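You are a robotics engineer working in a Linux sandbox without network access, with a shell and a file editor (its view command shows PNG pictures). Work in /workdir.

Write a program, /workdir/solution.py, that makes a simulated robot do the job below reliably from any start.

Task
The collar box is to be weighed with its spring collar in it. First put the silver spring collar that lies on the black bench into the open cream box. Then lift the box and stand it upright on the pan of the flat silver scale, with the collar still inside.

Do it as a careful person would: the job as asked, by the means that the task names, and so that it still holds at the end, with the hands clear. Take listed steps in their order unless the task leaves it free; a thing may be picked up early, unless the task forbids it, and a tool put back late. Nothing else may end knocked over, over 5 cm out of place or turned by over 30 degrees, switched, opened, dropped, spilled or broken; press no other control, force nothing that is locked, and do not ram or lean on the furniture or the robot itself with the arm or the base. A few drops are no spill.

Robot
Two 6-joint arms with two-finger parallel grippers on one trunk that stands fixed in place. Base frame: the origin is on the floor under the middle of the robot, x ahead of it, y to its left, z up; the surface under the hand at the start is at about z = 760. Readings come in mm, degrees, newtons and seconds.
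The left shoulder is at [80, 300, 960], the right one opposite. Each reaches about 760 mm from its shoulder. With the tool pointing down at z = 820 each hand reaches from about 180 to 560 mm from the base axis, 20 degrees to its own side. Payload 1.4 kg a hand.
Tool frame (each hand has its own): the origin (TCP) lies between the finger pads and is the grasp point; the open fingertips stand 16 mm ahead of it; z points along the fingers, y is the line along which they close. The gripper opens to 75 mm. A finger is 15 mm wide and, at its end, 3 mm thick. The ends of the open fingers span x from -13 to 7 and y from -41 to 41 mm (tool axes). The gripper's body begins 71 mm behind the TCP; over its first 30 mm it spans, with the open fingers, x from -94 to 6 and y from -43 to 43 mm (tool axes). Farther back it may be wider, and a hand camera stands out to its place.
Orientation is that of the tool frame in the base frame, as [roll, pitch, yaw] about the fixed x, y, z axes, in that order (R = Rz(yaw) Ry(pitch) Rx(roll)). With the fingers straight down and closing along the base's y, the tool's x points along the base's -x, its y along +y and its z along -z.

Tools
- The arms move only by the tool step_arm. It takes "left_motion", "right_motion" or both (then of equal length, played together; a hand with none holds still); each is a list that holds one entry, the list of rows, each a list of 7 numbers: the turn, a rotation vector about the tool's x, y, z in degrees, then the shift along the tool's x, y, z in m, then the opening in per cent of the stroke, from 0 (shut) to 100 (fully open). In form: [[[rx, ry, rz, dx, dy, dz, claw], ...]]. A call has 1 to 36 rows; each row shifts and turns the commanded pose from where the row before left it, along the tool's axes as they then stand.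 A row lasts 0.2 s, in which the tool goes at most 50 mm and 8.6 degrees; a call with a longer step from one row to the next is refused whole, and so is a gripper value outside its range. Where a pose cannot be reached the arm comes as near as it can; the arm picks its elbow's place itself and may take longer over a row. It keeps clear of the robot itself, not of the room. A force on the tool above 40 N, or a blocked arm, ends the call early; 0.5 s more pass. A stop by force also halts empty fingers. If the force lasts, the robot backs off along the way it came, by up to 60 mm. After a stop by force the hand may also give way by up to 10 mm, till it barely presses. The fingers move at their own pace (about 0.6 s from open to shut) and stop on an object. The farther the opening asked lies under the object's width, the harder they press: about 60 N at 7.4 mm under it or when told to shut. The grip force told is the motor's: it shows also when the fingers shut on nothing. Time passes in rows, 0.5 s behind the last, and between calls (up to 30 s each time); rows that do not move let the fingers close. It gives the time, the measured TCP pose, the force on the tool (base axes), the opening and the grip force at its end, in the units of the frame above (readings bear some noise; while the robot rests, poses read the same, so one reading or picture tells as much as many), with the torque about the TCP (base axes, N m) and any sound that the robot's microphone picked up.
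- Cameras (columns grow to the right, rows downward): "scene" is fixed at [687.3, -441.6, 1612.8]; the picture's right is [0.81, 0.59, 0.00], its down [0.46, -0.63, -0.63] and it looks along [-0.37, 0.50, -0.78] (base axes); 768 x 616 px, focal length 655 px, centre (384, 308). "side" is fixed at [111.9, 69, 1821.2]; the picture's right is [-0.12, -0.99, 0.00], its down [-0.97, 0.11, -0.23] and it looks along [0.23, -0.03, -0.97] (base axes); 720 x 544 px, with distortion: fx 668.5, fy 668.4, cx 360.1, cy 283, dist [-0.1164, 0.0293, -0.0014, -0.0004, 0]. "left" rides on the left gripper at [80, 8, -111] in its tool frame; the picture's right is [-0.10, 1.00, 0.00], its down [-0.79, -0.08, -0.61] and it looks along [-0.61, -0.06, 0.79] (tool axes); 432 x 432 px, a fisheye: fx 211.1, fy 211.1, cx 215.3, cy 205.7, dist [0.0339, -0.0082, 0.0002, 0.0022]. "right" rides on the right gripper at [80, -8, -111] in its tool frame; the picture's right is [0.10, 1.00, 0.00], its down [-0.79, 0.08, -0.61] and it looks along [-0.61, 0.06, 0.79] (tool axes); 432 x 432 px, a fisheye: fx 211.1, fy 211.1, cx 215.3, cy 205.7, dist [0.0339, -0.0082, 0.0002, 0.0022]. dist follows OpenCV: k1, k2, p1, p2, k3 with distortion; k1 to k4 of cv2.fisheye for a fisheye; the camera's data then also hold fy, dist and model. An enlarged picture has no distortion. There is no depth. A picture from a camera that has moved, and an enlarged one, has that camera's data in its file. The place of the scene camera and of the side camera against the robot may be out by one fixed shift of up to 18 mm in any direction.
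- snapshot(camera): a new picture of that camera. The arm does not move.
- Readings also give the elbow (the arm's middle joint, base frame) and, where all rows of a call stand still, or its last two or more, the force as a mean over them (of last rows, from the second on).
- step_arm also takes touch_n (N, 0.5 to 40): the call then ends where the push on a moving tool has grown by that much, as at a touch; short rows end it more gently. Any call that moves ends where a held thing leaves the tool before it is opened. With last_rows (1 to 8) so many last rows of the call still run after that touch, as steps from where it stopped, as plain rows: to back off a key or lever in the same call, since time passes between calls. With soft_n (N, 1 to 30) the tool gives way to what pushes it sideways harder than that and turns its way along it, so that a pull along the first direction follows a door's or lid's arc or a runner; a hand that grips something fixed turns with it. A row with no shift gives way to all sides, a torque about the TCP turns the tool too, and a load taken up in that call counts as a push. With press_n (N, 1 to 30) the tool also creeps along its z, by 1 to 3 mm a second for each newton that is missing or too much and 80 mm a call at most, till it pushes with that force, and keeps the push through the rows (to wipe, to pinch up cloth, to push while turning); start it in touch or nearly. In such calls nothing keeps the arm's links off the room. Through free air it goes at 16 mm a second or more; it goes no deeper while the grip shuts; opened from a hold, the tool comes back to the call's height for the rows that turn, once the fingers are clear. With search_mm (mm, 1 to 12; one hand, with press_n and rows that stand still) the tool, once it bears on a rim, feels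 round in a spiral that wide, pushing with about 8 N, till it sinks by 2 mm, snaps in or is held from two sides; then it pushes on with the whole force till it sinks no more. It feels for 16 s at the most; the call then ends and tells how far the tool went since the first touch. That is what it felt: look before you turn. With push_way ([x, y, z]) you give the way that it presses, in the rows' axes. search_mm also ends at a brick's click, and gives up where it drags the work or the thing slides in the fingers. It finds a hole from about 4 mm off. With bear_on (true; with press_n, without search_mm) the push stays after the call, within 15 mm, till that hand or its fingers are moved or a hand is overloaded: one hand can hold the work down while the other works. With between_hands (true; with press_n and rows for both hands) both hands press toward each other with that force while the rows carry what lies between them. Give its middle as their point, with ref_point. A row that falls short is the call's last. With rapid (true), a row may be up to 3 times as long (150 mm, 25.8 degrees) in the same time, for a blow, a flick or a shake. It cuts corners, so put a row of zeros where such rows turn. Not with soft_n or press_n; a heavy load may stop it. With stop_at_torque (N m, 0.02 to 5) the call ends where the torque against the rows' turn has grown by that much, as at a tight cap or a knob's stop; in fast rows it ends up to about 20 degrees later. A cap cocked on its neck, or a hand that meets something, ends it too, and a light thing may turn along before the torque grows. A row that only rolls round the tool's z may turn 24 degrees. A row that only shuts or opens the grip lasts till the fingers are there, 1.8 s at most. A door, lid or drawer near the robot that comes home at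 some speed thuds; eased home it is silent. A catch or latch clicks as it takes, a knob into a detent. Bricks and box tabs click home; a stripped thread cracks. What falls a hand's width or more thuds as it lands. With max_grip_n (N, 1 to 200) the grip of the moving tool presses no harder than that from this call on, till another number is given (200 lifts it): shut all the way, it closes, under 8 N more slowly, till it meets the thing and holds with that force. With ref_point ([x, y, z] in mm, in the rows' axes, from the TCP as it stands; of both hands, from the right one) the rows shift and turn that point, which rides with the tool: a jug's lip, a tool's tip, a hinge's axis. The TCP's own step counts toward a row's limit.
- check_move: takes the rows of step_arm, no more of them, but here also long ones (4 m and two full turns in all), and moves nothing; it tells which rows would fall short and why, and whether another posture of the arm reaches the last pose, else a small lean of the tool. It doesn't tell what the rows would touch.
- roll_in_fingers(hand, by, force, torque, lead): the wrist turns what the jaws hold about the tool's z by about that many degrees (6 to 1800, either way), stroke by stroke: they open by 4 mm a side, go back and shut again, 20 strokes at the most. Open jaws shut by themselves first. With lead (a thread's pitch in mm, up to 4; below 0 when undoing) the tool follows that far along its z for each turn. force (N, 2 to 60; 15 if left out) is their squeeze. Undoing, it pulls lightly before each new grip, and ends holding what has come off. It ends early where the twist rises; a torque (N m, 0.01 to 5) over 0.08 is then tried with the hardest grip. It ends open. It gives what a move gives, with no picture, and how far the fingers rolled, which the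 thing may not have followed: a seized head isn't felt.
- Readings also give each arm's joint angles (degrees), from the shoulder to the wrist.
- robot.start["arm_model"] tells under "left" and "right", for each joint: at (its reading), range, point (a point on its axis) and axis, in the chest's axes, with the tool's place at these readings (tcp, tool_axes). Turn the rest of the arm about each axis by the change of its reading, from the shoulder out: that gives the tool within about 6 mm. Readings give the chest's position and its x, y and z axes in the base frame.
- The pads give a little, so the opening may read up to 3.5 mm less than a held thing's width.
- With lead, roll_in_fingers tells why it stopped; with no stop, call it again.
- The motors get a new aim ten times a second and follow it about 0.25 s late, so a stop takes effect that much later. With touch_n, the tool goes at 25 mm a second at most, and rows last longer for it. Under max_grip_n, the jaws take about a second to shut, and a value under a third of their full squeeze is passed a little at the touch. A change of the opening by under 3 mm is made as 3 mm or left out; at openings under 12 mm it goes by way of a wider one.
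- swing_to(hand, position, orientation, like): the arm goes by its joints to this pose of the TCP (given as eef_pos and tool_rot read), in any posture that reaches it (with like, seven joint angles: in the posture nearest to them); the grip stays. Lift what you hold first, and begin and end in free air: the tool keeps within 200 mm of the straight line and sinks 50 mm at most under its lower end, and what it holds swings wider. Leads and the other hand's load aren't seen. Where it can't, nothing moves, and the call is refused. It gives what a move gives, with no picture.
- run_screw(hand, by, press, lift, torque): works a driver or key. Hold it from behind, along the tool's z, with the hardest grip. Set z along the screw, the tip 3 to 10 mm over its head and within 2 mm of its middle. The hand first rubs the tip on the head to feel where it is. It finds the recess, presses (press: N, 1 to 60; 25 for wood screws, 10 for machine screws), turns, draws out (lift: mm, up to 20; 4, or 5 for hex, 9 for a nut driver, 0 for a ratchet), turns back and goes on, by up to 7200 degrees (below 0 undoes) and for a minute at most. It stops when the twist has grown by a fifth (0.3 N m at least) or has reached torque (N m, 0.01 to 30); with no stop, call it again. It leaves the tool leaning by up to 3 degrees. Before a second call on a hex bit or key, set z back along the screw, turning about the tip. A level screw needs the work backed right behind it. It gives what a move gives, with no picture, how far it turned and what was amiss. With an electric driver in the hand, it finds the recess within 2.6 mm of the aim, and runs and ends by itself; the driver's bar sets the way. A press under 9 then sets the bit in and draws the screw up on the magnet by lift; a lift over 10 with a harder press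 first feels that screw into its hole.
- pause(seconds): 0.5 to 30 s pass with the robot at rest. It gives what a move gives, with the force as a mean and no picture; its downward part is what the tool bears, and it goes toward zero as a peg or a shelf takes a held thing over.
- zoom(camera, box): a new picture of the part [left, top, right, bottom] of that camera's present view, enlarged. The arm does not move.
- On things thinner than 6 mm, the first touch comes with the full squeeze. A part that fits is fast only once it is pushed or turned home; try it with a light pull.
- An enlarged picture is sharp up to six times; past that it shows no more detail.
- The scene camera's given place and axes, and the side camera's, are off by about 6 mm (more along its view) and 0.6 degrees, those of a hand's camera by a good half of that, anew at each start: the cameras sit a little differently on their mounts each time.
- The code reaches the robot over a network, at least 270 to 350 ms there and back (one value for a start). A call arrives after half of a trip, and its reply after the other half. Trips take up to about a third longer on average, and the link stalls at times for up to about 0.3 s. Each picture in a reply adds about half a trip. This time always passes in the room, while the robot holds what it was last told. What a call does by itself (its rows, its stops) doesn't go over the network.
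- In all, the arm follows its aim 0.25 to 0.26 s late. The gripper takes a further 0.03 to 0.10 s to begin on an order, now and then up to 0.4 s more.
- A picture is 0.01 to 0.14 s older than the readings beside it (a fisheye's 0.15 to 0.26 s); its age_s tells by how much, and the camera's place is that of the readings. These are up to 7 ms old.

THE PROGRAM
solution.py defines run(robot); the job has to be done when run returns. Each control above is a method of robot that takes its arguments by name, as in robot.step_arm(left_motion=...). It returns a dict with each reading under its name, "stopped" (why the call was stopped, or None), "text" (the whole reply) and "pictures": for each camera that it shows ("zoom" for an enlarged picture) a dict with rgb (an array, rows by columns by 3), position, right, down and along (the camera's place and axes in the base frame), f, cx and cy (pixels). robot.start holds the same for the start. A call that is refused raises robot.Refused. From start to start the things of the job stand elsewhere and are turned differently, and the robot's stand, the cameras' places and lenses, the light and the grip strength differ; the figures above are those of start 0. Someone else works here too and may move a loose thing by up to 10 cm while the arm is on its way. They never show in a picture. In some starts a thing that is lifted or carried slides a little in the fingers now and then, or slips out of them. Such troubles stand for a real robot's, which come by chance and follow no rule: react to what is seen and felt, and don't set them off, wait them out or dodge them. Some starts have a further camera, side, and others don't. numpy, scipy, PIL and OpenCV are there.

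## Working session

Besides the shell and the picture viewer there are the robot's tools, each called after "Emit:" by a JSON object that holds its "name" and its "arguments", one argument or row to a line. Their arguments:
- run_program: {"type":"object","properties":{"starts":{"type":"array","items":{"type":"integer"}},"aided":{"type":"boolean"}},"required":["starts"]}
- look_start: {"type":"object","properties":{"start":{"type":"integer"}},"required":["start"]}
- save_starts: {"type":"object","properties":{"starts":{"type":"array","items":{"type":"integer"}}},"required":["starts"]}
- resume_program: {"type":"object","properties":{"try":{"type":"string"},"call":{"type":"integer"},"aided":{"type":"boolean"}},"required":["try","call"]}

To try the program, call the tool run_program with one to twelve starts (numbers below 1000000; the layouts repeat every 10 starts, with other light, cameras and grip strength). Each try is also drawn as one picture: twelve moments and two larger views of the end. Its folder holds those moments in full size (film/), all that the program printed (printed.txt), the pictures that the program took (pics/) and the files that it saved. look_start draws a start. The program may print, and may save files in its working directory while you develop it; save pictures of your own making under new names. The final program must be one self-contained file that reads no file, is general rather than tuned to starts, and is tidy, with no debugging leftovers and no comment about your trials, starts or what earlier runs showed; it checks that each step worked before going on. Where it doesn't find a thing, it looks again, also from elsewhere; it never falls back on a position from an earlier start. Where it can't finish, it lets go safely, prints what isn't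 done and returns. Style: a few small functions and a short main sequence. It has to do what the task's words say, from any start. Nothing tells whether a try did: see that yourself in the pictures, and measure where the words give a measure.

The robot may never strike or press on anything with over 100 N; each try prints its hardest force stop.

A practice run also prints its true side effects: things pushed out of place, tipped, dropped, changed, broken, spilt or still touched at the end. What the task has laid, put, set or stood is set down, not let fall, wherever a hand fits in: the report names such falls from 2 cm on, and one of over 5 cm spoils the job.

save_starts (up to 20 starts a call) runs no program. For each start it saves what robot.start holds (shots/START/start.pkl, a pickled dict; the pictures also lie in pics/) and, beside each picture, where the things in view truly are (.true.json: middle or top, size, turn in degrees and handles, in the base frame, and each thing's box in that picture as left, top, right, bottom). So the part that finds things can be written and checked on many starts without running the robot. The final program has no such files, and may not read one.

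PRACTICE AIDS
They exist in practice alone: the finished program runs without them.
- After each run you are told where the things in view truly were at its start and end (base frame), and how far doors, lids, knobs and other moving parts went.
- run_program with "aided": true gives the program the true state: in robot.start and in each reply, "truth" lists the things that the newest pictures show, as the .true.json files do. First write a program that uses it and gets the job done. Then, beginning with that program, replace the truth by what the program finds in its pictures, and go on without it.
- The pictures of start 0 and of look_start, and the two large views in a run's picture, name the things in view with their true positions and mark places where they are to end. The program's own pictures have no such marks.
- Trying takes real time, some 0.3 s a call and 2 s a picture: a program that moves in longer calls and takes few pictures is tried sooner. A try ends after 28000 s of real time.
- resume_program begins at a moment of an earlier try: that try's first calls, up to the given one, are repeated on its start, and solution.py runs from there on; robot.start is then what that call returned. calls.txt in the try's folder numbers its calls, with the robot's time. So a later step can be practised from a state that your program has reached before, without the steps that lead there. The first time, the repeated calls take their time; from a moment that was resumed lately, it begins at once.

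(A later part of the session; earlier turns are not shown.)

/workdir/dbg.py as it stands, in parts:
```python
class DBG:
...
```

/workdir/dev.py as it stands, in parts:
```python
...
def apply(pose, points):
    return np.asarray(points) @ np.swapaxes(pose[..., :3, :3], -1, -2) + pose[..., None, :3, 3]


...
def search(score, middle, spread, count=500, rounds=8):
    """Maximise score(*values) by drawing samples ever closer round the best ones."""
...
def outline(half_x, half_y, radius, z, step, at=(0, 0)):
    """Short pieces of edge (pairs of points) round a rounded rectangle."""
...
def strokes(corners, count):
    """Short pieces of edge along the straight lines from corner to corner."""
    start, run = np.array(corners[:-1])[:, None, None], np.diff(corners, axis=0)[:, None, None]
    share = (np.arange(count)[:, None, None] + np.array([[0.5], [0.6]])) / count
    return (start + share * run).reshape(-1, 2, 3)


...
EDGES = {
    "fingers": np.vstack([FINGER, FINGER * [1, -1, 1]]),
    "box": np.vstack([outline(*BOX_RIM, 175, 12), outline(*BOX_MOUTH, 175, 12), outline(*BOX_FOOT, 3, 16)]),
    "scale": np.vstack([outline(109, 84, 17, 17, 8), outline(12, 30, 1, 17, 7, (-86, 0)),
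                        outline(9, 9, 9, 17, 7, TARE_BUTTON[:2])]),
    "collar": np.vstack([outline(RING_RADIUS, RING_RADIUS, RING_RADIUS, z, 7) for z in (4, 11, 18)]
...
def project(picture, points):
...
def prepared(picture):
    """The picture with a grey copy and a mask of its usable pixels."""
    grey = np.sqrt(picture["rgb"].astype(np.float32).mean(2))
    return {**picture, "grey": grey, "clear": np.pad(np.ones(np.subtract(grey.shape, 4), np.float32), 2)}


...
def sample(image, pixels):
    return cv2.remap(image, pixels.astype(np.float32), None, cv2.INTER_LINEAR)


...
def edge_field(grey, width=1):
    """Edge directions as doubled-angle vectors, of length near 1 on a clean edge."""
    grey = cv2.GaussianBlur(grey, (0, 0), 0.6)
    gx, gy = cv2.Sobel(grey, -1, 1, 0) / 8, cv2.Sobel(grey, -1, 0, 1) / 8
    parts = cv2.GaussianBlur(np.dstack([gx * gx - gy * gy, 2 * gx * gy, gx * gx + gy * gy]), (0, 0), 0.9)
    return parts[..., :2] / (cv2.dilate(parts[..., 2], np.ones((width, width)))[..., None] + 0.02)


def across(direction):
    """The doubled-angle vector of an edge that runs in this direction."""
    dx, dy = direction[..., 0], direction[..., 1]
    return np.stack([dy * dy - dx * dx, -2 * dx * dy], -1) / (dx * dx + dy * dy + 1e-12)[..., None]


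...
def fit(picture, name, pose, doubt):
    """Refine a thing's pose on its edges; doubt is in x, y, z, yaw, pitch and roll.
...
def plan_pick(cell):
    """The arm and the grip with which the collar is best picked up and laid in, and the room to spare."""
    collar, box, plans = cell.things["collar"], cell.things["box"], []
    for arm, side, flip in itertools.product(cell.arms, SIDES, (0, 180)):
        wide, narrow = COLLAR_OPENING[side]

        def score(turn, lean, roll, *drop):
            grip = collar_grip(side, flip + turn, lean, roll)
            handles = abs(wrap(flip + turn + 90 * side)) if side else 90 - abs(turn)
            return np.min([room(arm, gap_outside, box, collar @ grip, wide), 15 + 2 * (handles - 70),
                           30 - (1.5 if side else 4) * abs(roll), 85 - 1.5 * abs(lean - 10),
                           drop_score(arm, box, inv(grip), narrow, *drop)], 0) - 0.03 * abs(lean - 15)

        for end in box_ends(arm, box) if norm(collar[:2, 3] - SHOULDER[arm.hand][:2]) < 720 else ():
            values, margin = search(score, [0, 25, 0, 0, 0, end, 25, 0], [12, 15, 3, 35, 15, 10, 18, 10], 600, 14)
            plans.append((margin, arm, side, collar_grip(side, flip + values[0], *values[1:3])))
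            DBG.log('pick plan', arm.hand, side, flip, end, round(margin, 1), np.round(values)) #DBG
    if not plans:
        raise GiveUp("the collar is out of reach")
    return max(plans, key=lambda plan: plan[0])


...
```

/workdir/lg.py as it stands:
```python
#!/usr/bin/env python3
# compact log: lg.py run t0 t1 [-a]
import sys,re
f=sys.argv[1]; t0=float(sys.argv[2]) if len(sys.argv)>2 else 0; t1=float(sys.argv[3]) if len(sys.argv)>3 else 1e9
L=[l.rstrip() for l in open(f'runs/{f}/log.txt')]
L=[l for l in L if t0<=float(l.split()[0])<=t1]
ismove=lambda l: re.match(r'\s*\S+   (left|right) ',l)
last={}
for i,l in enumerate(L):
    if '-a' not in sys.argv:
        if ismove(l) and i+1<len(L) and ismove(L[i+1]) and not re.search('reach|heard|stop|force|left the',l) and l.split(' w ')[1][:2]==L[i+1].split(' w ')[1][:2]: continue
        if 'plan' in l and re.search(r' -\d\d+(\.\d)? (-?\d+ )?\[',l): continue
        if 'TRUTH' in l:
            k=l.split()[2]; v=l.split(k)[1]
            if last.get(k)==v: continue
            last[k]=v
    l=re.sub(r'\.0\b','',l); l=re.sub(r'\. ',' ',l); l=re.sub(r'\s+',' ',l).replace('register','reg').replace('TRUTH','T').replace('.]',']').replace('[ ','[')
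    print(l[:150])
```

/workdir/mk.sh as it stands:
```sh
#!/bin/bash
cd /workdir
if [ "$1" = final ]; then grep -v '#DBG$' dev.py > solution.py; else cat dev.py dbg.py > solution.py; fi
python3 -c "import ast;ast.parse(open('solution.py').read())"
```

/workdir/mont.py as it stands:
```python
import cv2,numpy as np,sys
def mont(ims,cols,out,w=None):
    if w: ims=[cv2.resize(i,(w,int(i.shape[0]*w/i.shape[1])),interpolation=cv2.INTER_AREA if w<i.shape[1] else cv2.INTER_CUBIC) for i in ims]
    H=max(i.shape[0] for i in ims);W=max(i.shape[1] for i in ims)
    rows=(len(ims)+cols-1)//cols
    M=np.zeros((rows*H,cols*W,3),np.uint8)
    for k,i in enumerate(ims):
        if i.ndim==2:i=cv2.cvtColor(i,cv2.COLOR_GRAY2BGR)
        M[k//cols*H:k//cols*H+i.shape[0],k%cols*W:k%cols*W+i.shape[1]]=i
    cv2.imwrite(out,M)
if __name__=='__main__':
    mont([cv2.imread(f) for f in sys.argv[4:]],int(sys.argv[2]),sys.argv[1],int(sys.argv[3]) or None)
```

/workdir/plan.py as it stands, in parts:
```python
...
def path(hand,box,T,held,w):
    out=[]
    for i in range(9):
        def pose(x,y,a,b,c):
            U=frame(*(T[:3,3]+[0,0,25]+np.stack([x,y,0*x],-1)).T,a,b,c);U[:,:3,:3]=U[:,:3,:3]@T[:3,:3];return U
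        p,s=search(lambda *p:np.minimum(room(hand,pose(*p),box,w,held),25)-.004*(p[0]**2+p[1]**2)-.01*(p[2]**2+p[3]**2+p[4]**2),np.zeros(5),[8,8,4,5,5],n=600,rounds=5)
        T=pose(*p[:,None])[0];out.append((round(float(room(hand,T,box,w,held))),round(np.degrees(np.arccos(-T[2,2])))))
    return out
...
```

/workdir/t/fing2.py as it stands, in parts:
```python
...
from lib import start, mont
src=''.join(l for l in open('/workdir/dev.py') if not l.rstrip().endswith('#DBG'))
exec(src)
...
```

View /workdir/v/a.png

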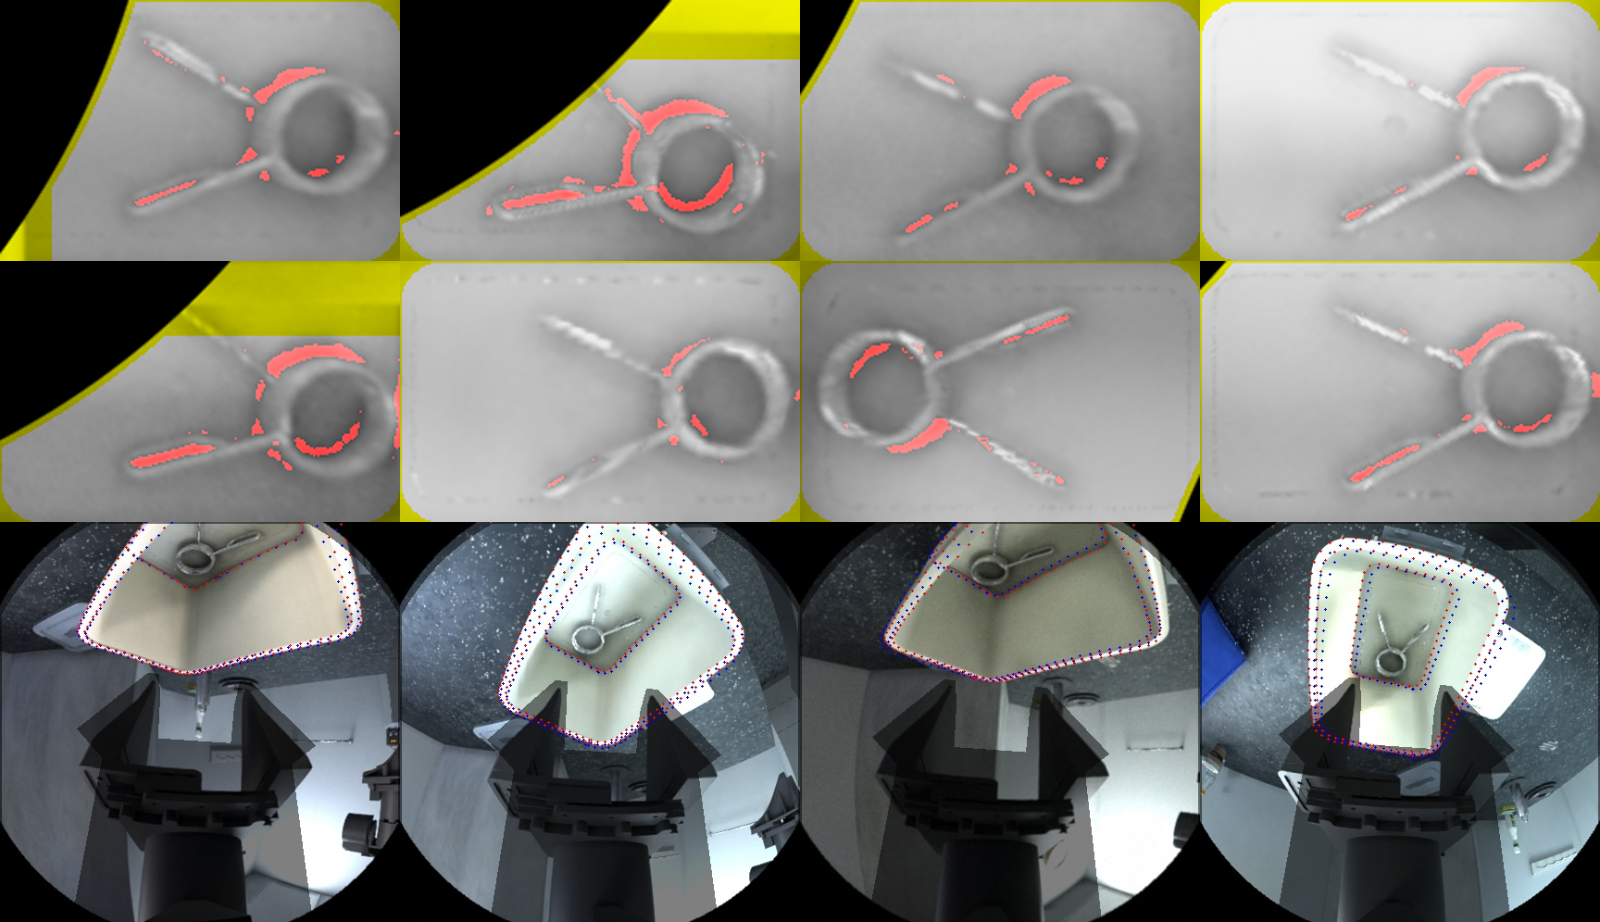

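```bash
cd /workdir && cat tp.py; nproc
```

```text
import os,pickle,time,sys
from lib import truth,start
import dev
exec(open('dbg.py').read(),dev.__dict__)
from dev import *
np.set_printoptions(suppress=True,precision=1,linewidth=160)
dev.DBG.log=classmethod(lambda c,*a:print('   ',*a) if '-v' in sys.argv else 0)
if '-k' in sys.argv:
  for f,h in(('runs/003_start2/z.pkl','right'),):
    for tag,c,p,o,tr in pickle.load(open(f,'rb'))[1][::2]:
        R=frame(*o[h+'_eef_pos'],*o[h+'_tool_rot'][::-1]);s,tw,b=posture(h,R);q=o[h+'_joint angles']
        print(q,round(s,1),round(3*(87-q[4]),1),round(tw,1),np.round(norm(b[2,:3]-o[h+'_elbow'])))
for i in range(10):
    t=truth(i);c=t['spring collar'];b=t['A-marked box'];k=t['kitchen scale']
    cell=Cell(type('R',(),{'start':start(i)}))
    cell.things=dict(collar=frame(*c['centre'][:2],BENCH,c['yaw'])@frame(-32,0,0),box=frame(*b['centre'][:2],BENCH,b['yaw']),scale=frame(*k['centre'][:2],BENCH,k['yaw']+90))
    t0=time.time();m,arm,side,grip=plan_pick(cell);t1=time.time();arm.collar=inv(grip);way=plan_drop(arm,cell.things['box'],COLLAR_OPENING[side][1]);t2=time.time()
    sl,a2,g,goal=plan_carry(cell,cell.things['scale'],off_pan,25)
    print(i,round(m),arm.hand,dev.DBG.p(grip,1),dev.DBG.p(way[-1],1),'|| carry',round(sl),a2.hand,dev.DBG.p(g,1),dev.DBG.p(goal),np.round([t1-t0,t2-t1,time.time()-t2],1))
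2
```

```bash
cd /workdir && cat > t/col.py <<'E'
import sys,glob; sys.path.insert(0,'/workdir')
import numpy as np, cv2, pickle
from lib import mont
exec(''.join(l for l in open('/workdir/dev.py') if not l.rstrip().endswith('#DBG')))
D=[]
for f in sorted(glob.glob('runs/00[67]_*/fit*.pkl')):
    n,pics,a,b,d=pickle.load(open(f,'rb'))
    if n!='collar' or '007_start2' in f or '006_start0' in f: continue
    p=pics[0]; c=p['clear'].astype(np.float32); p=prepared(p); p['clear']=c
    T,m=fit(p,'collar',b,(2,2,2,3,3,3))
    if m>.5:
        p['F']=cv2.GaussianBlur(edge_field(p['grey'],1)*c[...,None],(0,0),1.5); D.append([p,T,f,m])
print(len(D),[round(d[3],2) for d in D])
def model(q):
    R,z0,x0,y0,za,x1,y1,zb,x2,y2,zc,zd=q
    ring=[outline(27.5,27.5,27.5,z,7)*[R/27.5,R/27.5,1] for z in (z0,11,22-z0)]
    A=np.vstack([strokes([(x0,y0,za),(x1,y1,zb)],14),strokes([(x2,y2,zc),(x1,y1,zd)],10)])
    return np.vstack(ring+[A,A*[1,-1,-1]+[0,0,22]])
def total(*q):
    Es=np.array([model(x) for x in np.array(q).T]); tot=0
    for p,T,*_ in D:
        px=project(p,apply(T,Es.reshape(len(Es),-1,3)))
        tot=tot+(sample(p['F'],px[:,::2])*across(px[:,1::2]-px[:,::2])).sum(-1).mean(-1)
    return tot/len(D)
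best=None
for sg in (1,-1):
    P=np.array([27.5,4,32,16*sg,18,90,45*sg,18,50,25*sg,4,4.])
    P,s=search(lambda *q:total(*q)-1e-5*np.square(np.array(q).T-P).sum(1),P,3,200,8); print(sg,P.round(1),s)
    if best is None or s>best[1]: best=P,s
P=best[0]
for it in range(3):
    EDGES['collar']=model(P)
    for d in D: d[1],d[3]=fit(d[0],'collar',d[1],(2,2,2,3,3,3))
    P0=P; P,s=search(lambda *q:total(*q)-5e-5*np.square(np.array(q).T-P0).sum(1),P,1.5,200,8); print(P.round(1),round(s,3),[round(float(d[3]),2) for d in D])
ims=[]
for p,T,f,m in D:
    if p.get('model'):
        u=project(p,apply(T,model(P)[:,0])); c=((u.max(0)+u.min(0))/2); h=np.ptp(u,axis=0).max()/2+15
        M=np.array([[200/h,0,200-c[0]*200/h],[0,200/h,130-c[1]*200/h]])
        im=cv2.warpAffine((np.sqrt(p['rgb'][:,:,::-1]/255.)*255).astype(np.uint8),M,(400,260),flags=cv2.INTER_CUBIC)
        for v in u@M[:,:2].T+M[:,2]: cv2.circle(im,(int(v[0]),int(v[1])),1,(0,0,255),-1)
        ims.append(im)
mont(ims[:8],4,'v/a.png')
E
time python3 t/col.py
```

```text
28 [np.float64(0.86), np.float64(0.61), np.float64(0.6), np.float64(0.75), np.float64(0.55), np.float64(0.55), np.float64(0.6), np.float64(0.75), np.float64(0.52), np.float64(0.61), np.float64(0.8), np.float64(0.78), np.float64(0.56), np.float64(0.58), np.float64(0.51), np.float64(0.77), np.float64(0.58), np.float64(0.57), np.float64(0.84), np.float64(0.52), np.float64(0.62), np.float64(0.81), np.float64(0.61), np.float64(0.59), np.float64(0.68), np.float64(0.76), np.float64(0.63), np.float64(0.6)]
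1 [28.  10.8 40.3 19.  18.4 87.2 43.5 21.  50.9 25.9  3.2  4.1] 0.6283739284043671
-1 [ 27.5   6.2  36.2 -17.6  19.1  86.7 -43.4  18.8  58.8 -29.5   4.    2.2] 0.6732463480686401
[ 27.5   9.7  37.4 -17.9  19.5  85.7 -42.5  18.2  62.1 -30.8   3.5   2.1] 0.71 [0.88, 0.69, 0.72, 0.85, 0.71, 0.7, 0.69, 0.87, 0.68, 0.66, 0.84, 0.83, 0.66, 0.64, 0.59, 0.84, 0.69, 0.7, 0.9, 0.66, 0.72, 0.88, 0.73, 0.69, 0.82, 0.89, 0.74, 0.68]
[ 27.5  10.8  40.6 -19.2  20.   83.2 -41.2  18.4  65.2 -32.1   2.7   1.8] 0.746 [0.9, 0.77, 0.75, 0.89, 0.78, 0.8, 0.74, 0.9, 0.73, 0.68, 0.91, 0.9, 0.74, 0.66, 0.64, 0.86, 0.72, 0.75, 0.92, 0.76, 0.71, 0.93, 0.8, 0.7, 0.86, 0.91, 0.8, 0.74]
[ 27.4  11.   41.7 -19.8  19.9  82.  -40.5  18.7  67.  -33.    2.3   1.4] 0.753 [0.9, 0.79, 0.75, 0.91, 0.83, 0.82, 0.76, 0.91, 0.75, 0.72, 0.91, 0.9, 0.76, 0.75, 0.7, 0.87, 0.74, 0.77, 0.93, 0.8, 0.75, 0.94, 0.84, 0.73, 0.86, 0.92, 0.82, 0.76]
real	0m38.665s
user	0m26.689s
sys	0m9.175s
```

View /workdir/v/a.png

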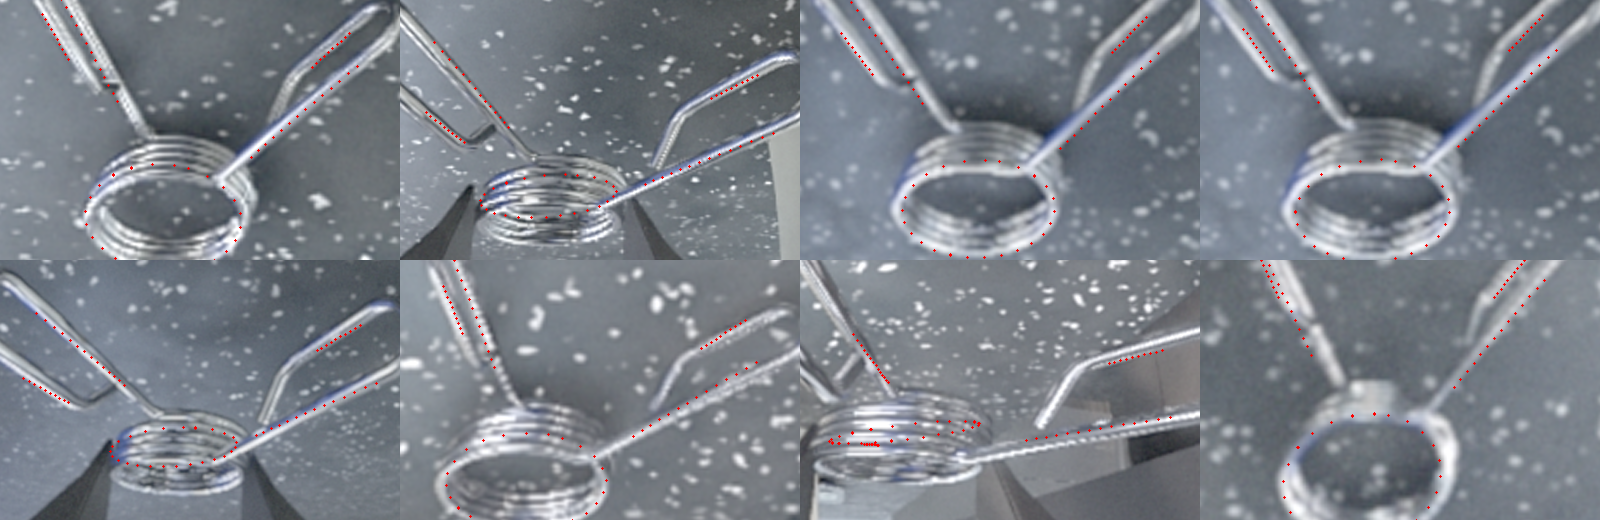

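```bash
cd /workdir && sed -i 's/SHOULDER\[arm.hand\]\[:2\]) < 720/SHOULDER[arm.hand][:2]) < 800/' dev.py && time timeout 570 python3 tp.py collar,box,scale
```

```text
collar 0   17     -      -      17     17     17  
collar 1 -6>-6    -      -      17     16     15  
collar 2   17    0>17   0>13    17     17     17  
collar 3   16     -      -      17     17     17  
collar 4   14     14     14     14     14     14  
collar 5  -4>1    -      -      13     13     9   
collar 6   17     -    -8>17    17     17     17  
collar 7  6>5     16     16     16     16     15  
collar 8   17     -      -      16     17     17  
collar 9  6>17   5>17   6>17   6>17   6>17   6>17 
box 0 17/50    -      -    17/50    -      -   
box 1 -4>17/29   -      -    17/29    -      -   
box 2 14/25    -      -    17/37  0>17/36 -2>17/36
box 3 16/30    -      -    17/19    -      -   
box 4 -1>17/50   -      -    17/47  17/28  16/20 
box 5 -13>15/18   -      -    15/21    -      -   
box 6 17/18    -      -    17/26    -    -12>17/24
box 7 -3>17/18   -    14/22  17/27  17/18  16/18 
box 8 16/50    -      -    17/50    -      -   
box 9 -30>17/18 -19>17/18 13/18  16/17  10/3>18 -8>17/19
scale 0 17/25  17/34  17/50  17/50    -      -   
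scale 1 17/18  17/18  17/18  17/20    -      -   
scale 2 17/17  17/33  17/50  17/42    -      -   
scale 3 17/20  17/50  17/38  17/50    -      -   
scale 4 14/18  14/19  14/26  14/50    -      -   
scale 5  6/18  6>14/20 6>15/45 6>15/20   -      -   
scale 6 17/18  17/48  17/31  17/50    -      -   
scale 7 16/18  16/18  16/40  16/22    -    16/18 
scale 8 17/20  17/19  17/50  17/50    -      -   
scale 9 6>16/18 6>17/20 6>17/46 6>17/22 6>17/21 6>17/17
real	2m14.248s
user	4m4.175s
sys	0m3.715s
```

```bash
cd /workdir && ./mk.sh dev
```

```text
(no output)
```

Emit:
{"name": "run_program", "arguments": {
  "starts": [1,2,10,13,14,15,17,19],
  "aided": true
}}

```text
start 1: the program ran to its end; ended at 145 s after 77 calls; force stops 0; side effects: none; picture: runs/008_start1/film.png
truly, at the start (base frame, mm): spring collar middle [652.0, -229.0, 771.0], turned 157.0 degrees; A-marked box top [568.0, -27.0, 763.0], turned 11.0 degrees; A-marked box middle [568.0, -27.0, 848.0], turned 11.0 degrees; kitchen scale pan top [548.0, 228.0, 778.0], turned -90.0 degrees; kitchen scale tare button middle [444.0, 173.0, 779.0], slid to -0.0 (shut 0.0, open 2.0); kitchen scale middle [530.0, 228.0, 769.0], turned -90.0 degrees; grey latch tongue middle [420.0, -55.0, 904.0], turned to 0.0 degrees (shut 0.0, open 20.0); A-marked box front latch middle [430.0, -53.0, 911.0], turned to 165.0 degrees (shut 0.0, open 165.0); collar grip middle [676.0, -223.0, 775.0], turned to -0.0 degrees (shut 0.0, open 40.0); A-marked box rear latch middle [706.0, -1.0, 911.0], turned to 165.0 degrees (shut 0.0, open 165.0); grey latch tongue middle [716.0, 1.0, 904.0], turned to 0.0 degrees (shut 0.0, open 20.0)
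truly, at the end (base frame, mm): spring collar middle [566.0, 211.0, 792.0], turned 144.0 degrees; A-marked box top [550.0, 232.0, 781.0], turned -35.0 degrees; A-marked box middle [550.0, 232.0, 866.0], turned -35.0 degrees; kitchen scale pan top [548.0, 228.0, 778.0], turned -90.0 degrees; kitchen scale tare button middle [444.0, 173.0, 779.0], slid to -0.0 (shut 0.0, open 2.0); kitchen scale middle [530.0, 228.0, 769.0], turned -90.0 degrees; collar grip middle [590.0, 210.0, 796.0], turned to -0.0 degrees (shut 0.0, open 40.0); A-marked box rear latch middle [665.0, 151.0, 929.0], turned to 165.0 degrees (shut 0.0, open 165.0)
truly, parts that move: kitchen scale tare button slides from 0 (shut) to 2 (open) mm: -0 at the start, -0 to -0 on the way, -0 at the end; grey latch tongue turns from 0 (shut) to 20 (open) degrees: 0 at the start, 0 to 0 on the way, 0 at the end; A-marked box front latch turns from 0 (shut) to 165 (open) degrees: 165 at the start, 165 to 165 on the way, 165 at the end; collar grip turns from 0 (shut) to 40 (open) degrees: -0 at the start, -0 to 2.4 on the way, -0 at the end; A-marked box rear latch turns from 0 (shut) to 165 (open) degrees: 165 at the start, 165 to 165 on the way, 165 at the end; grey latch tongue turns from 0 (shut) to 20 (open) degrees: 0 at the start, 0 to 0 on the way, 0 at the end; grey latch tongue turns from 0 (shut) to 20 (open) degrees: 0 at the start, 0 to 0 on the way, 0 at the end; grey strap end turns from 0 (shut) to 33 (open) degrees: -0 at the start, -0 to -0 on the way, -0 at the end

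start 2: the program ran to its end; ended at 146 s after 89 calls; force stops 0; side effects: none; picture: runs/008_start2/film.png
truly, at the start (base frame, mm): spring collar middle [503.0, -215.0, 771.0], turned 180.0 degrees; A-marked box top [476.0, 19.0, 763.0], turned 180.0 degrees; A-marked box middle [476.0, 19.0, 848.0], turned 180.0 degrees; kitchen scale pan top [548.0, 255.0, 778.0], turned -90.0 degrees; kitchen scale tare button middle [444.0, 200.0, 779.0], slid to -0.0 (shut 0.0, open 2.0); kitchen scale middle [530.0, 255.0, 769.0], turned -90.0 degrees; collar grip middle [523.0, -201.0, 775.0], turned to -0.0 degrees (shut 0.0, open 40.0); grey latch tongue middle [326.0, 20.0, 904.0], turned to 0.0 degrees (shut 0.0, open 20.0); A-marked box front latch middle [617.0, 18.0, 911.0], turned to 165.0 degrees (shut 0.0, open 165.0); grey latch tongue middle [626.0, 18.0, 904.0], turned to 0.0 degrees (shut 0.0, open 20.0)
truly, at the end (base frame, mm): spring collar middle [556.0, 290.0, 792.0], turned -87.0 degrees; A-marked box top [552.0, 257.0, 781.0], turned -88.0 degrees; A-marked box middle [552.0, 257.0, 866.0], turned -88.0 degrees; kitchen scale pan top [548.0, 255.0, 778.0], turned -90.0 degrees; A-marked box front latch middle [546.0, 397.0, 929.0], turned to 165.0 degrees (shut 0.0, open 165.0); grey latch tongue middle [545.0, 407.0, 922.0], turned to 0.0 degrees (shut 0.0, open 20.0); kitchen scale tare button middle [444.0, 200.0, 779.0], slid to -0.0 (shut 0.0, open 2.0); collar grip middle [541.0, 309.0, 796.0], turned to -0.0 degrees (shut 0.0, open 40.0); kitchen scale middle [530.0, 255.0, 769.0], turned -90.0 degrees; A-marked box rear latch middle [557.0, 116.0, 929.0], turned to 165.0 degrees (shut 0.0, open 165.0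); grey latch tongue middle [558.0, 106.0, 922.0], turned to 0.0 degrees (shut 0.0, open 20.0)
truly, parts that move: kitchen scale tare button slides from 0 (shut) to 2 (open) mm: -0 at the start, -0 to -0 on the way, -0 at the end; collar grip turns from 0 (shut) to 40 (open) degrees: -0 at the start, -0 to 2.6 on the way, -0 at the end; grey latch tongue turns from 0 (shut) to 20 (open) degrees: 0 at the start, 0 to 0 on the way, 0 at the end; A-marked box front latch turns from 0 (shut) to 165 (open) degrees: 165 at the start, 165 to 165 on the way, 165 at the end; grey latch tongue turns from 0 (shut) to 20 (open) degrees: 0 at the start, 0 to 0 on the way, 0 at the end; grey latch tongue turns from 0 (shut) to 20 (open) degrees: 0 at the start, 0 to 0 on the way, 0 at the end; A-marked box rear latch turns from 0 (shut) to 165 (open) degrees: 165 at the start, 165 to 165 on the way, 165 at the end; grey latch tongue turns from 0 (shut) to 20 (open) degrees: 0 at the start, 0 to 0 on the way, 0 at the end

start 10: the program ran to its end; ended at 182 s after 97 calls; force stops 0; side effects: none; picture: runs/008_start10/film.png
truly, at the start (base frame, mm): spring collar middle [459.0, -160.0, 771.0], turned 142.0 degrees; A-marked box middle [412.0, 56.0, 848.0], turned -176.0 degrees; kitchen scale pan top [364.0, 290.0, 778.0], turned -90.0 degrees; kitchen scale middle [346.0, 290.0, 769.0], turned -90.0 degrees; kitchen scale tare button middle [260.0, 235.0, 779.0], slid to -0.0 (shut 0.0, open 2.0); collar grip middle [482.0, -161.0, 775.0], turned to -0.0 degrees (shut 0.0, open 40.0); A-marked box front latch middle [552.0, 65.0, 911.0], turned to 165.0 degrees (shut 0.0, open 165.0); A-marked box rear latch middle [272.0, 47.0, 911.0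], turned to 165.0 degrees (shut 0.0, open 165.0); grey latch tongue middle [562.0, 66.0, 904.0], turned to 0.0 degrees (shut 0.0, open 20.0); grey latch tongue middle [262.0, 46.0, 904.0], turned to 0.0 degrees (shut 0.0, open 20.0)
truly, at the end (base frame, mm): spring collar middle [385.0, 275.0, 792.0], turned 142.0 degrees; A-marked box top [365.0, 292.0, 781.0], turned 144.0 degrees; A-marked box middle [365.0, 292.0, 866.0], turned 144.0 degrees; kitchen scale pan top [364.0, 290.0, 778.0], turned -90.0 degrees; A-marked box rear latch middle [252.0, 375.0, 929.0], turned to 165.0 degrees (shut 0.0, open 165.0); grey latch tongue middle [244.0, 381.0, 922.0], turned to 0.0 degrees (shut 0.0, open 20.0); A-marked box front latch middle [479.0, 209.0, 929.0], turned to 165.0 degrees (shut 0.0, open 165.0); grey latch tongue middle [487.0, 203.0, 922.0], turned to 0.0 degrees (shut 0.0, open 20.0); kitchen scale middle [346.0, 290.0, 769.0], turned -90.0 degrees; collar grip middle [409.0, 274.0, 796.0], turned to -0.0 degrees (shut 0.0, open 40.0); kitchen scale tare button middle [260.0, 235.0, 779.0], slid to -0.0 (shut 0.0, open 2.0)
truly, parts that move: kitchen scale tare button slides from 0 (shut) to 2 (open) mm: -0 at the start, -0 to -0 on the way, -0 at the end; collar grip turns from 0 (shut) to 40 (open) degrees: -0 at the start, -0 to 3.1 on the way, -0 at the end; A-marked box front latch turns from 0 (shut) to 165 (open) degrees: 165 at the start, 165 to 165 on the way, 165 at the end; A-marked box rear latch turns from 0 (shut) to 165 (open) degrees: 165 at the start, 165 to 165 on the way, 165 at the end; grey latch tongue turns from 0 (shut) to 20 (open) degrees: 0 at the start, 0 to 0 on the way, 0 at the end; grey latch tongue turns from 0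 (shut) to 20 (open) degrees: 0 at the start, 0 to 0 on the way, 0 at the end; grey latch tongue turns from 0 (shut) to 20 (open) degrees: 0 at the start, 0 to 0 on the way, 0 at the end; grey latch tongue turns from 0 (shut) to 20 (open) degrees: 0 at the start, 0 to 0 on the way, 0 at the end

start 13: the program ran to its end; ended at 134 s after 73 calls; force stops 0; side effects: none; picture: runs/008_start13/film.png
truly, at the start (base frame, mm): spring collar middle [564.0, -164.0, 771.0], turned -178.0 degrees; A-marked box top [457.0, 16.0, 763.0], turned 4.0 degrees; A-marked box middle [457.0, 16.0, 848.0], turned 4.0 degrees; kitchen scale pan top [485.0, 240.0, 778.0], turned -90.0 degrees; kitchen scale middle [467.0, 240.0, 769.0], turned -90.0 degrees; kitchen scale tare button middle [381.0, 185.0, 779.0], slid to -0.0 (shut 0.0, open 2.0); collar grip middle [583.0, -150.0, 775.0], turned to -0.0 degrees (shut 0.0, open 40.0); A-marked box rear latch middle [597.0, 26.0, 911.0], turned to 165.0 degrees (shut 0.0, open 165.0); grey latch tongue middle [607.0, 27.0, 904.0], turned to 0.0 degrees (shut 0.0, open 20.0)
truly, at the end (base frame, mm): spring collar middle [510.0, 223.0, 792.0], turned 143.0 degrees; A-marked box top [485.0, 245.0, 781.0], turned -36.0 degrees; A-marked box middle [485.0, 245.0, 866.0], turned -36.0 degrees; kitchen scale pan top [485.0, 240.0, 778.0], turned -90.0 degrees; kitchen scale tare button middle [381.0, 185.0, 779.0], slid to -0.0 (shut 0.0, open 2.0); kitchen scale middle [467.0, 240.0, 769.0], turned -90.0 degrees; collar grip middle [534.0, 222.0, 796.0], turned to -0.0 degrees (shut 0.0, open 40.0); A-marked box rear latch middle [599.0, 162.0, 929.0], turned to 165.0 degrees (shut 0.0, open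 165.0); grey latch tongue middle [607.0, 156.0, 922.0], turned to 0.0 degrees (shut 0.0, open 20.0)
truly, parts that move: kitchen scale tare button slides from 0 (shut) to 2 (open) mm: -0 at the start, -0 to -0 on the way, -0 at the end; collar grip turns from 0 (shut) to 40 (open) degrees: -0 at the start, -0 to 2.2 on the way, -0 at the end; A-marked box rear latch turns from 0 (shut) to 165 (open) degrees: 165 at the start, 165 to 165 on the way, 165 at the end; grey latch tongue turns from 0 (shut) to 20 (open) degrees: 0 at the start, 0 to 0 on the way, 0 at the end; grey strap end turns from 0 (shut) to 33 (open) degrees: -0 at the start, -0 to -0 on the way, -0 at the end; A-marked box front latch turns from 0 (shut) to 165 (open) degrees: 165 at the start, 165 to 165 on the way, 165 at the end; grey latch tongue turns from 0 (shut) to 20 (open) degrees: 0 at the start, 0 to 0 on the way, 0 at the end; grey latch tongue turns from 0 (shut) to 20 (open) degrees: 0 at the start, 0 to 0 on the way, 0 at the end

start 14: the program ran to its end; ended at 139 s after 70 calls; force stops 0; side effects: none; picture: runs/008_start14/film.png
truly, at the start (base frame, mm): spring collar middle [367.0, -209.0, 771.0], turned -94.0 degrees; A-marked box top [520.0, 93.0, 763.0], turned 0.0 degrees; A-marked box middle [520.0, 93.0, 848.0], turned 0.0 degrees; kitchen scale pan top [498.0, 303.0, 778.0], turned -90.0 degrees; kitchen scale tare button middle [394.0, 248.0, 779.0], slid to -0.0 (shut 0.0, open 2.0); kitchen scale middle [480.0, 303.0, 769.0], turned -90.0 degrees; collar grip middle [354.0, -189.0, 775.0], turned to -0.0 degrees (shut 0.0, open 40.0); A-marked box front latch middle [379.0, 93.0, 911.0], turned to 165.0 degrees (shut 0.0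, open 165.0); grey latch tongue middle [370.0, 93.0, 904.0], turned to 0.0 degrees (shut 0.0, open 20.0); A-marked box rear latch middle [661.0, 93.0, 911.0], turned to 165.0 degrees (shut 0.0, open 165.0); grey latch tongue middle [670.0, 93.0, 904.0], turned to 0.0 degrees (shut 0.0, open 20.0)
truly, at the end (base frame, mm): spring collar middle [526.0, 287.0, 792.0], turned 154.0 degrees; A-marked box top [499.0, 305.0, 781.0], turned -38.0 degrees; A-marked box middle [499.0, 305.0, 866.0], turned -38.0 degrees; kitchen scale pan top [498.0, 303.0, 778.0], turned -90.0 degrees; A-marked box front latch middle [388.0, 391.0, 929.0], turned to 165.0 degrees (shut 0.0, open 165.0); grey latch tongue middle [380.0, 397.0, 922.0], turned to 0.0 degrees (shut 0.0, open 20.0); kitchen scale tare button middle [394.0, 248.0, 779.0], slid to -0.0 (shut 0.0, open 2.0); kitchen scale middle [480.0, 303.0, 769.0], turned -90.0 degrees; collar grip middle [549.0, 291.0, 796.0], turned to -0.0 degrees (shut 0.0, open 40.0); A-marked box rear latch middle [610.0, 219.0, 929.0], turned to 165.0 degrees (shut 0.0, open 165.0); grey latch tongue middle [618.0, 214.0, 922.0], turned to 0.0 degrees (shut 0.0, open 20.0)
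truly, parts that move: kitchen scale tare button slides from 0 (shut) to 2 (open) mm: -0 at the start, -0 to -0 on the way, -0 at the end; collar grip turns from 0 (shut) to 40 (open) degrees: -0 at the start, -0 to 2.2 on the way, -0 at the end; A-marked box front latch turns from 0 (shut) to 165 (open) degrees: 165 at the start, 165 to 165 on the way, 165 at the end; grey latch tongue turns from 0 (shut) to 20 (open) degrees: 0 at the start, 0 to 0 on the way, 0 at the end; A-marked box rear latch turns from 0 (shut) to 165 (open) degrees: 165 at the start, 165 to 165 on the way, 165 at the end; grey latch tongue turns from 0 (shut) to 20 (open) degrees: 0 at the start, 0 to 0 on the way, 0 at the end; grey latch tongue turns from 0 (shut) to 20 (open) degrees: 0 at the start, 0 to 0 on the way, 0 at the end; grey strap end turns from 0 (shut) to 33 (open) degrees: -0 at the start, -0 to -0 on the way, -0 at the end

start 15: the program ran to its end; ended at 188 s after 106 calls; force stops 0; side effects: none; picture: runs/008_start15/film.png
truly, at the start (base frame, mm): spring collar middle [585.0, -275.0, 771.0], turned 73.0 degrees; A-marked box top [612.0, -34.0, 763.0], turned 12.0 degrees; A-marked box middle [612.0, -34.0, 848.0], turned 12.0 degrees; kitchen scale pan top [579.0, 190.0, 778.0], turned -90.0 degrees; kitchen scale tare button middle [475.0, 135.0, 779.0], slid to -0.0 (shut 0.0, open 2.0); collar grip middle [592.0, -298.0, 775.0], turned to -0.0 degrees (shut 0.0, open 40.0); kitchen scale middle [561.0, 190.0, 769.0], turned -90.0 degrees; grey latch tongue middle [465.0, -65.0, 904.0], turned to 0.0 degrees (shut 0.0, open 20.0); A-marked box front latch middle [474.0, -63.0, 911.0], turned to 165.0 degrees (shut 0.0, open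 165.0)
truly, at the end (base frame, mm): spring collar middle [583.0, 197.0, 792.0], turned -90.0 degrees; A-marked box top [583.0, 192.0, 781.0], turned 92.0 degrees; A-marked box middle [583.0, 192.0, 866.0], turned 92.0 degrees; kitchen scale pan top [579.0, 190.0, 778.0], turned -90.0 degrees; A-marked box rear latch middle [578.0, 332.0, 929.0], turned to 165.0 degrees (shut 0.0, open 165.0); grey latch tongue middle [578.0, 342.0, 922.0], turned to 0.0 degrees (shut 0.0, open 20.0); kitchen scale tare button middle [475.0, 135.0, 779.0], slid to -0.0 (shut 0.0, open 2.0); collar grip middle [569.0, 216.0, 796.0], turned to -0.0 degrees (shut 0.0, open 40.0); kitchen scale middle [561.0, 190.0, 769.0], turned -90.0 degrees; A-marked box front latch middle [587.0, 51.0, 929.0], turned to 165.0 degrees (shut 0.0, open 165.0); grey latch tongue middle [588.0, 41.0, 922.0], turned to 0.0 degrees (shut 0.0, open 20.0)
truly, parts that move: kitchen scale tare button slides from 0 (shut) to 2 (open) mm: -0 at the start, -0 to -0 on the way, -0 at the end; collar grip turns from 0 (shut) to 40 (open) degrees: -0 at the start, -0 to 2.8 on the way, -0 at the end; grey latch tongue turns from 0 (shut) to 20 (open) degrees: 0 at the start, 0 to 0 on the way, 0 at the end; A-marked box front latch turns from 0 (shut) to 165 (open) degrees: 165 at the start, 165 to 165 on the way, 165 at the end; grey latch tongue turns from 0 (shut) to 20 (open) degrees: 0 at the start, 0 to 0 on the way, 0 at the end; A-marked box rear latch turns from 0 (shut) to 165 (open) degrees: 165 at the start, 165 to 165 on the way, 165 at the end; grey latch tongue turns from 0 (shut) to 20 (open) degrees: 0 at the start, 0 to 0 on the way, 0 at the end; grey latch tongue turns from 0 (shut) to 20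 (open) degrees: 0 at the start, 0 to 0 on the way, 0 at the end

start 17: the program ran to its end; ended at 146 s after 78 calls; force stops 0; side effects: none; picture: runs/008_start17/film.png
truly, at the start (base frame, mm): spring collar middle [625.0, -284.0, 771.0], turned -133.0 degrees; A-marked box top [539.0, 33.0, 763.0], turned -8.0 degrees; A-marked box middle [539.0, 33.0, 848.0], turned -8.0 degrees; kitchen scale pan top [615.0, 290.0, 778.0], turned -90.0 degrees; kitchen scale tare button middle [511.0, 235.0, 779.0], slid to -0.0 (shut 0.0, open 2.0); kitchen scale middle [597.0, 290.0, 769.0], turned -90.0 degrees; grey latch tongue middle [390.0, 53.0, 904.0], turned to 0.0 degrees (shut 0.0, open 20.0); A-marked box front latch middle [400.0, 52.0, 911.0], turned to 165.0 degrees (shut 0.0, open 165.0); collar grip middle [628.0, -260.0, 775.0], turned to -0.0 degrees (shut 0.0, open 40.0); A-marked box rear latch middle [678.0, 14.0, 911.0], turned to 165.0 degrees (shut 0.0, open 165.0); grey latch tongue middle [688.0, 13.0, 904.0], turned to 0.0 degrees (shut 0.0, open 20.0)
truly, at the end (base frame, mm): spring collar middle [641.0, 273.0, 792.0], turned 159.0 degrees; A-marked box top [615.0, 294.0, 781.0], turned -37.0 degrees; A-marked box middle [615.0, 294.0, 866.0], turned -37.0 degrees; kitchen scale pan top [615.0, 290.0, 778.0], turned -90.0 degrees; kitchen scale tare button middle [511.0, 235.0, 779.0], slid to -0.0 (shut 0.0, open 2.0); kitchen scale middle [597.0, 290.0, 769.0], turned -90.0 degrees; collar grip middle [664.0, 279.0, 796.0], turned to -0.0 degrees (shut 0.0, open 40.0)
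truly, parts that move: kitchen scale tare button slides from 0 (shut) to 2 (open) mm: -0 at the start, -0 to -0 on the way, -0 at the end; grey latch tongue turns from 0 (shut) to 20 (open) degrees: 0 at the start, 0 to 0 on the way, 0 at the end; A-marked box front latch turns from 0 (shut) to 165 (open) degrees: 165 at the start, 165 to 165 on the way, 165 at the end; collar grip turns from 0 (shut) to 40 (open) degrees: -0 at the start, -0 to 2 on the way, -0 at the end; A-marked box rear latch turns from 0 (shut) to 165 (open) degrees: 165 at the start, 165 to 165 on the way, 165 at the end; grey latch tongue turns from 0 (shut) to 20 (open) degrees: 0 at the start, 0 to 0 on the way, 0 at the end; grey latch tongue turns from 0 (shut) to 20 (open) degrees: 0 at the start, 0 to 0 on the way, 0 at the end; grey strap end turns from 0 (shut) to 33 (open) degrees: -0 at the start, -0 to -0 on the way, -0 at the end

start 19: the program ran to its end; ended at 197 s after 111 calls; force stops 0; side effects: none; picture: runs/008_start19/film.png
truly, at the start (base frame, mm): spring collar middle [447.0, -321.0, 771.0], turned -123.0 degrees; A-marked box top [661.0, -121.0, 763.0], turned 89.0 degrees; A-marked box middle [661.0, -121.0, 848.0], turned 89.0 degrees; kitchen scale pan top [577.0, 190.0, 778.0], turned -90.0 degrees; collar grip middle [446.0, -297.0, 775.0], turned to -0.0 degrees (shut 0.0, open 40.0); kitchen scale tare button middle [473.0, 135.0, 779.0], slid to -0.0 (shut 0.0, open 2.0); kitchen scale middle [559.0, 190.0, 769.0], turned -90.0 degrees; grey latch tongue middle [659.0, -271.0, 904.0], turned to 0.0 degrees (shut 0.0, open 20.0); A-marked box front latch middle [660.0, -262.0, 911.0], turned to 165.0 degrees (shut 0.0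, open 165.0); grey latch tongue middle [663.0, 29.0, 904.0], turned to 0.0 degrees (shut 0.0, open 20.0); A-marked box rear latch middle [662.0, 20.0, 911.0], turned to 165.0 degrees (shut 0.0, open 165.0)
truly, at the end (base frame, mm): spring collar middle [586.0, 219.0, 792.0], turned -85.0 degrees; A-marked box top [578.0, 190.0, 781.0], turned 91.0 degrees; A-marked box middle [578.0, 190.0, 866.0], turned 91.0 degrees; kitchen scale pan top [577.0, 190.0, 778.0], turned -90.0 degrees; collar grip middle [570.0, 237.0, 796.0], turned to -0.0 degrees (shut 0.0, open 40.0); kitchen scale tare button middle [473.0, 135.0, 779.0], slid to -0.0 (shut 0.0, open 2.0); kitchen scale middle [559.0, 190.0, 769.0], turned -90.0 degrees
truly, parts that move: collar grip turns from 0 (shut) to 40 (open) degrees: -0 at the start, -0 to 2.9 on the way, -0 at the end; kitchen scale tare button slides from 0 (shut) to 2 (open) mm: -0 at the start, -0 to -0 on the way, -0 at the end; grey latch tongue turns from 0 (shut) to 20 (open) degrees: 0 at the start, 0 to 0 on the way, 0 at the end; A-marked box front latch turns from 0 (shut) to 165 (open) degrees: 165 at the start, 165 to 165 on the way, 165 at the end; grey latch tongue turns from 0 (shut) to 20 (open) degrees: 0 at the start, 0 to 0 on the way, 0 at the end; A-marked box rear latch turns from 0 (shut) to 165 (open) degrees: 165 at the start, 165 to 165 on the way, 165 at the end; grey latch tongue turns from 0 (shut) to 20 (open) degrees: 0 at the start, 0 to 0 on the way, 0 at the end; grey strap end turns from 0 (shut) to 33 (open) degrees: -0 at the start, -0 to -0 on the way, -0 at the end
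```

```bash
cd /workdir && ./mk.sh final && cp solution.py t/final_v3.py && ./mk.sh dev; ./sm.py 008 | sed 's/NOTE //g'
```

```text
008_start1 142.2 | 37.1:Gr60 39.2:held [-0 -2 -1 | -0.2 0.1 1.0] 0.69 39.2:drop plan 17.9 46.4:held [1 2 -0 | -3.1 -1.6 1.6] 0.64 63.3:w70/0 72.9:in box 0.73 97.7:Gl9 135.5:w50/0 142.2:on scale? [20 5 18 | -35.1 -0.4 0.1] button 22
008_start2 143.4 | 37.0:Gr60 39.1:held [-3 -0 -3 | -1.0 -1.1 2.4] 0.64 39.1:drop plan 18.1 46.7:held [-5 -2 2 | 1.8 7.7 -0.7] 0.63 64.1:w70/0 73.0:in box 0.73 98.4:Gl8 136.3:w50/0 143.4:on scale? [24 2 21 | 92.6 0.0 -1.8] button 25
008_start10 179.2 | 83.1:Gr60 85.2:held [1 -0 -1 | -2.5 1.1 -0.9] 0.68 85.2:drop plan 17.8 91.9:held [1 2 2 | -0.8 2.3 -0.0] 0.66 109.0:w70/0 118.5:in box 0.74 143.2:Gl8 172.9:w50/0 179.2:on scale? [19 1 19 | -36.5 -0.2 0.5] button 20
008_start13 131.4 | 37.7:Gr60 39.8:held [-1 -0 -2 | 0.3 -0.5 0.6] 0.70 39.8:drop plan 18.0 46.2:held [0 -1 1 | 2.8 -0.1 -1.4] 0.68 63.4:w70/0 72.1:in box 0.74 96.3:Gl9 124.7:w50/0 131.4:on scale? [18 5 17 | -36.0 0.2 0.2] button 22
008_start14 136.0 | 34.1:Gr60 36.2:held [-4 1 0 | -0.4 -0.2 2.1] 0.64 36.2:drop plan 15.3 45.3:held [-5 -0 -4 | 2.2 5.3 3.7] 0.63 62.6:w70/0 71.9:in box 0.66 96.0:Gl9 129.7:w50/0 136.0:on scale? [22 -1 24 | -38.1 -1.0 0.1] button 22
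008_start15 185.5 | 33.4:Gl10 53.0:w50/0 87.0:Gr60 89.1:held [-3 -1 -2 | -0.7 3.6 0.3] 0.64 89.1:drop plan 15.4 99.8:held [-6 -0 -3 | 3.8 3.0 1.9] 0.62 116.9:w69/0 125.9:in box 0.72 150.2:Gl8 178.0:w50/0 185.5:on scale? [21 1 17 | 92.0 0.3 -0.2] button 22
008_start17 143.8 | 37.4:Gr60 39.6:held [-1 0 -1 | 0.7 1.0 -0.9] 0.74 39.6:drop plan 14.8 46.7:held [1 -1 0 | 0.4 3.8 3.4] 0.71 63.5:w70/0 72.7:in box 0.74 98.7:Gl10 137.4:w50/0 143.8:on scale? [19 3 19 | -37.0 -0.5 -0.6] button 22
008_start19 194.8 | 36.9:Gr9 57.9:w50/0 90.1:Gr60 92.1:held [-1 2 -2 | -1.9 0.7 1.1] 0.69 92.1:drop plan 18.0 99.9:held [2 -1 -1 | -0.3 -2.2 0.6] 0.65 115.1:w70/0 123.9:in box 0.74 158.8:Gl9 187.5:w50/0 194.8:on scale? [20 1 16 | -88.8 -0.3 0.4] button 19
```

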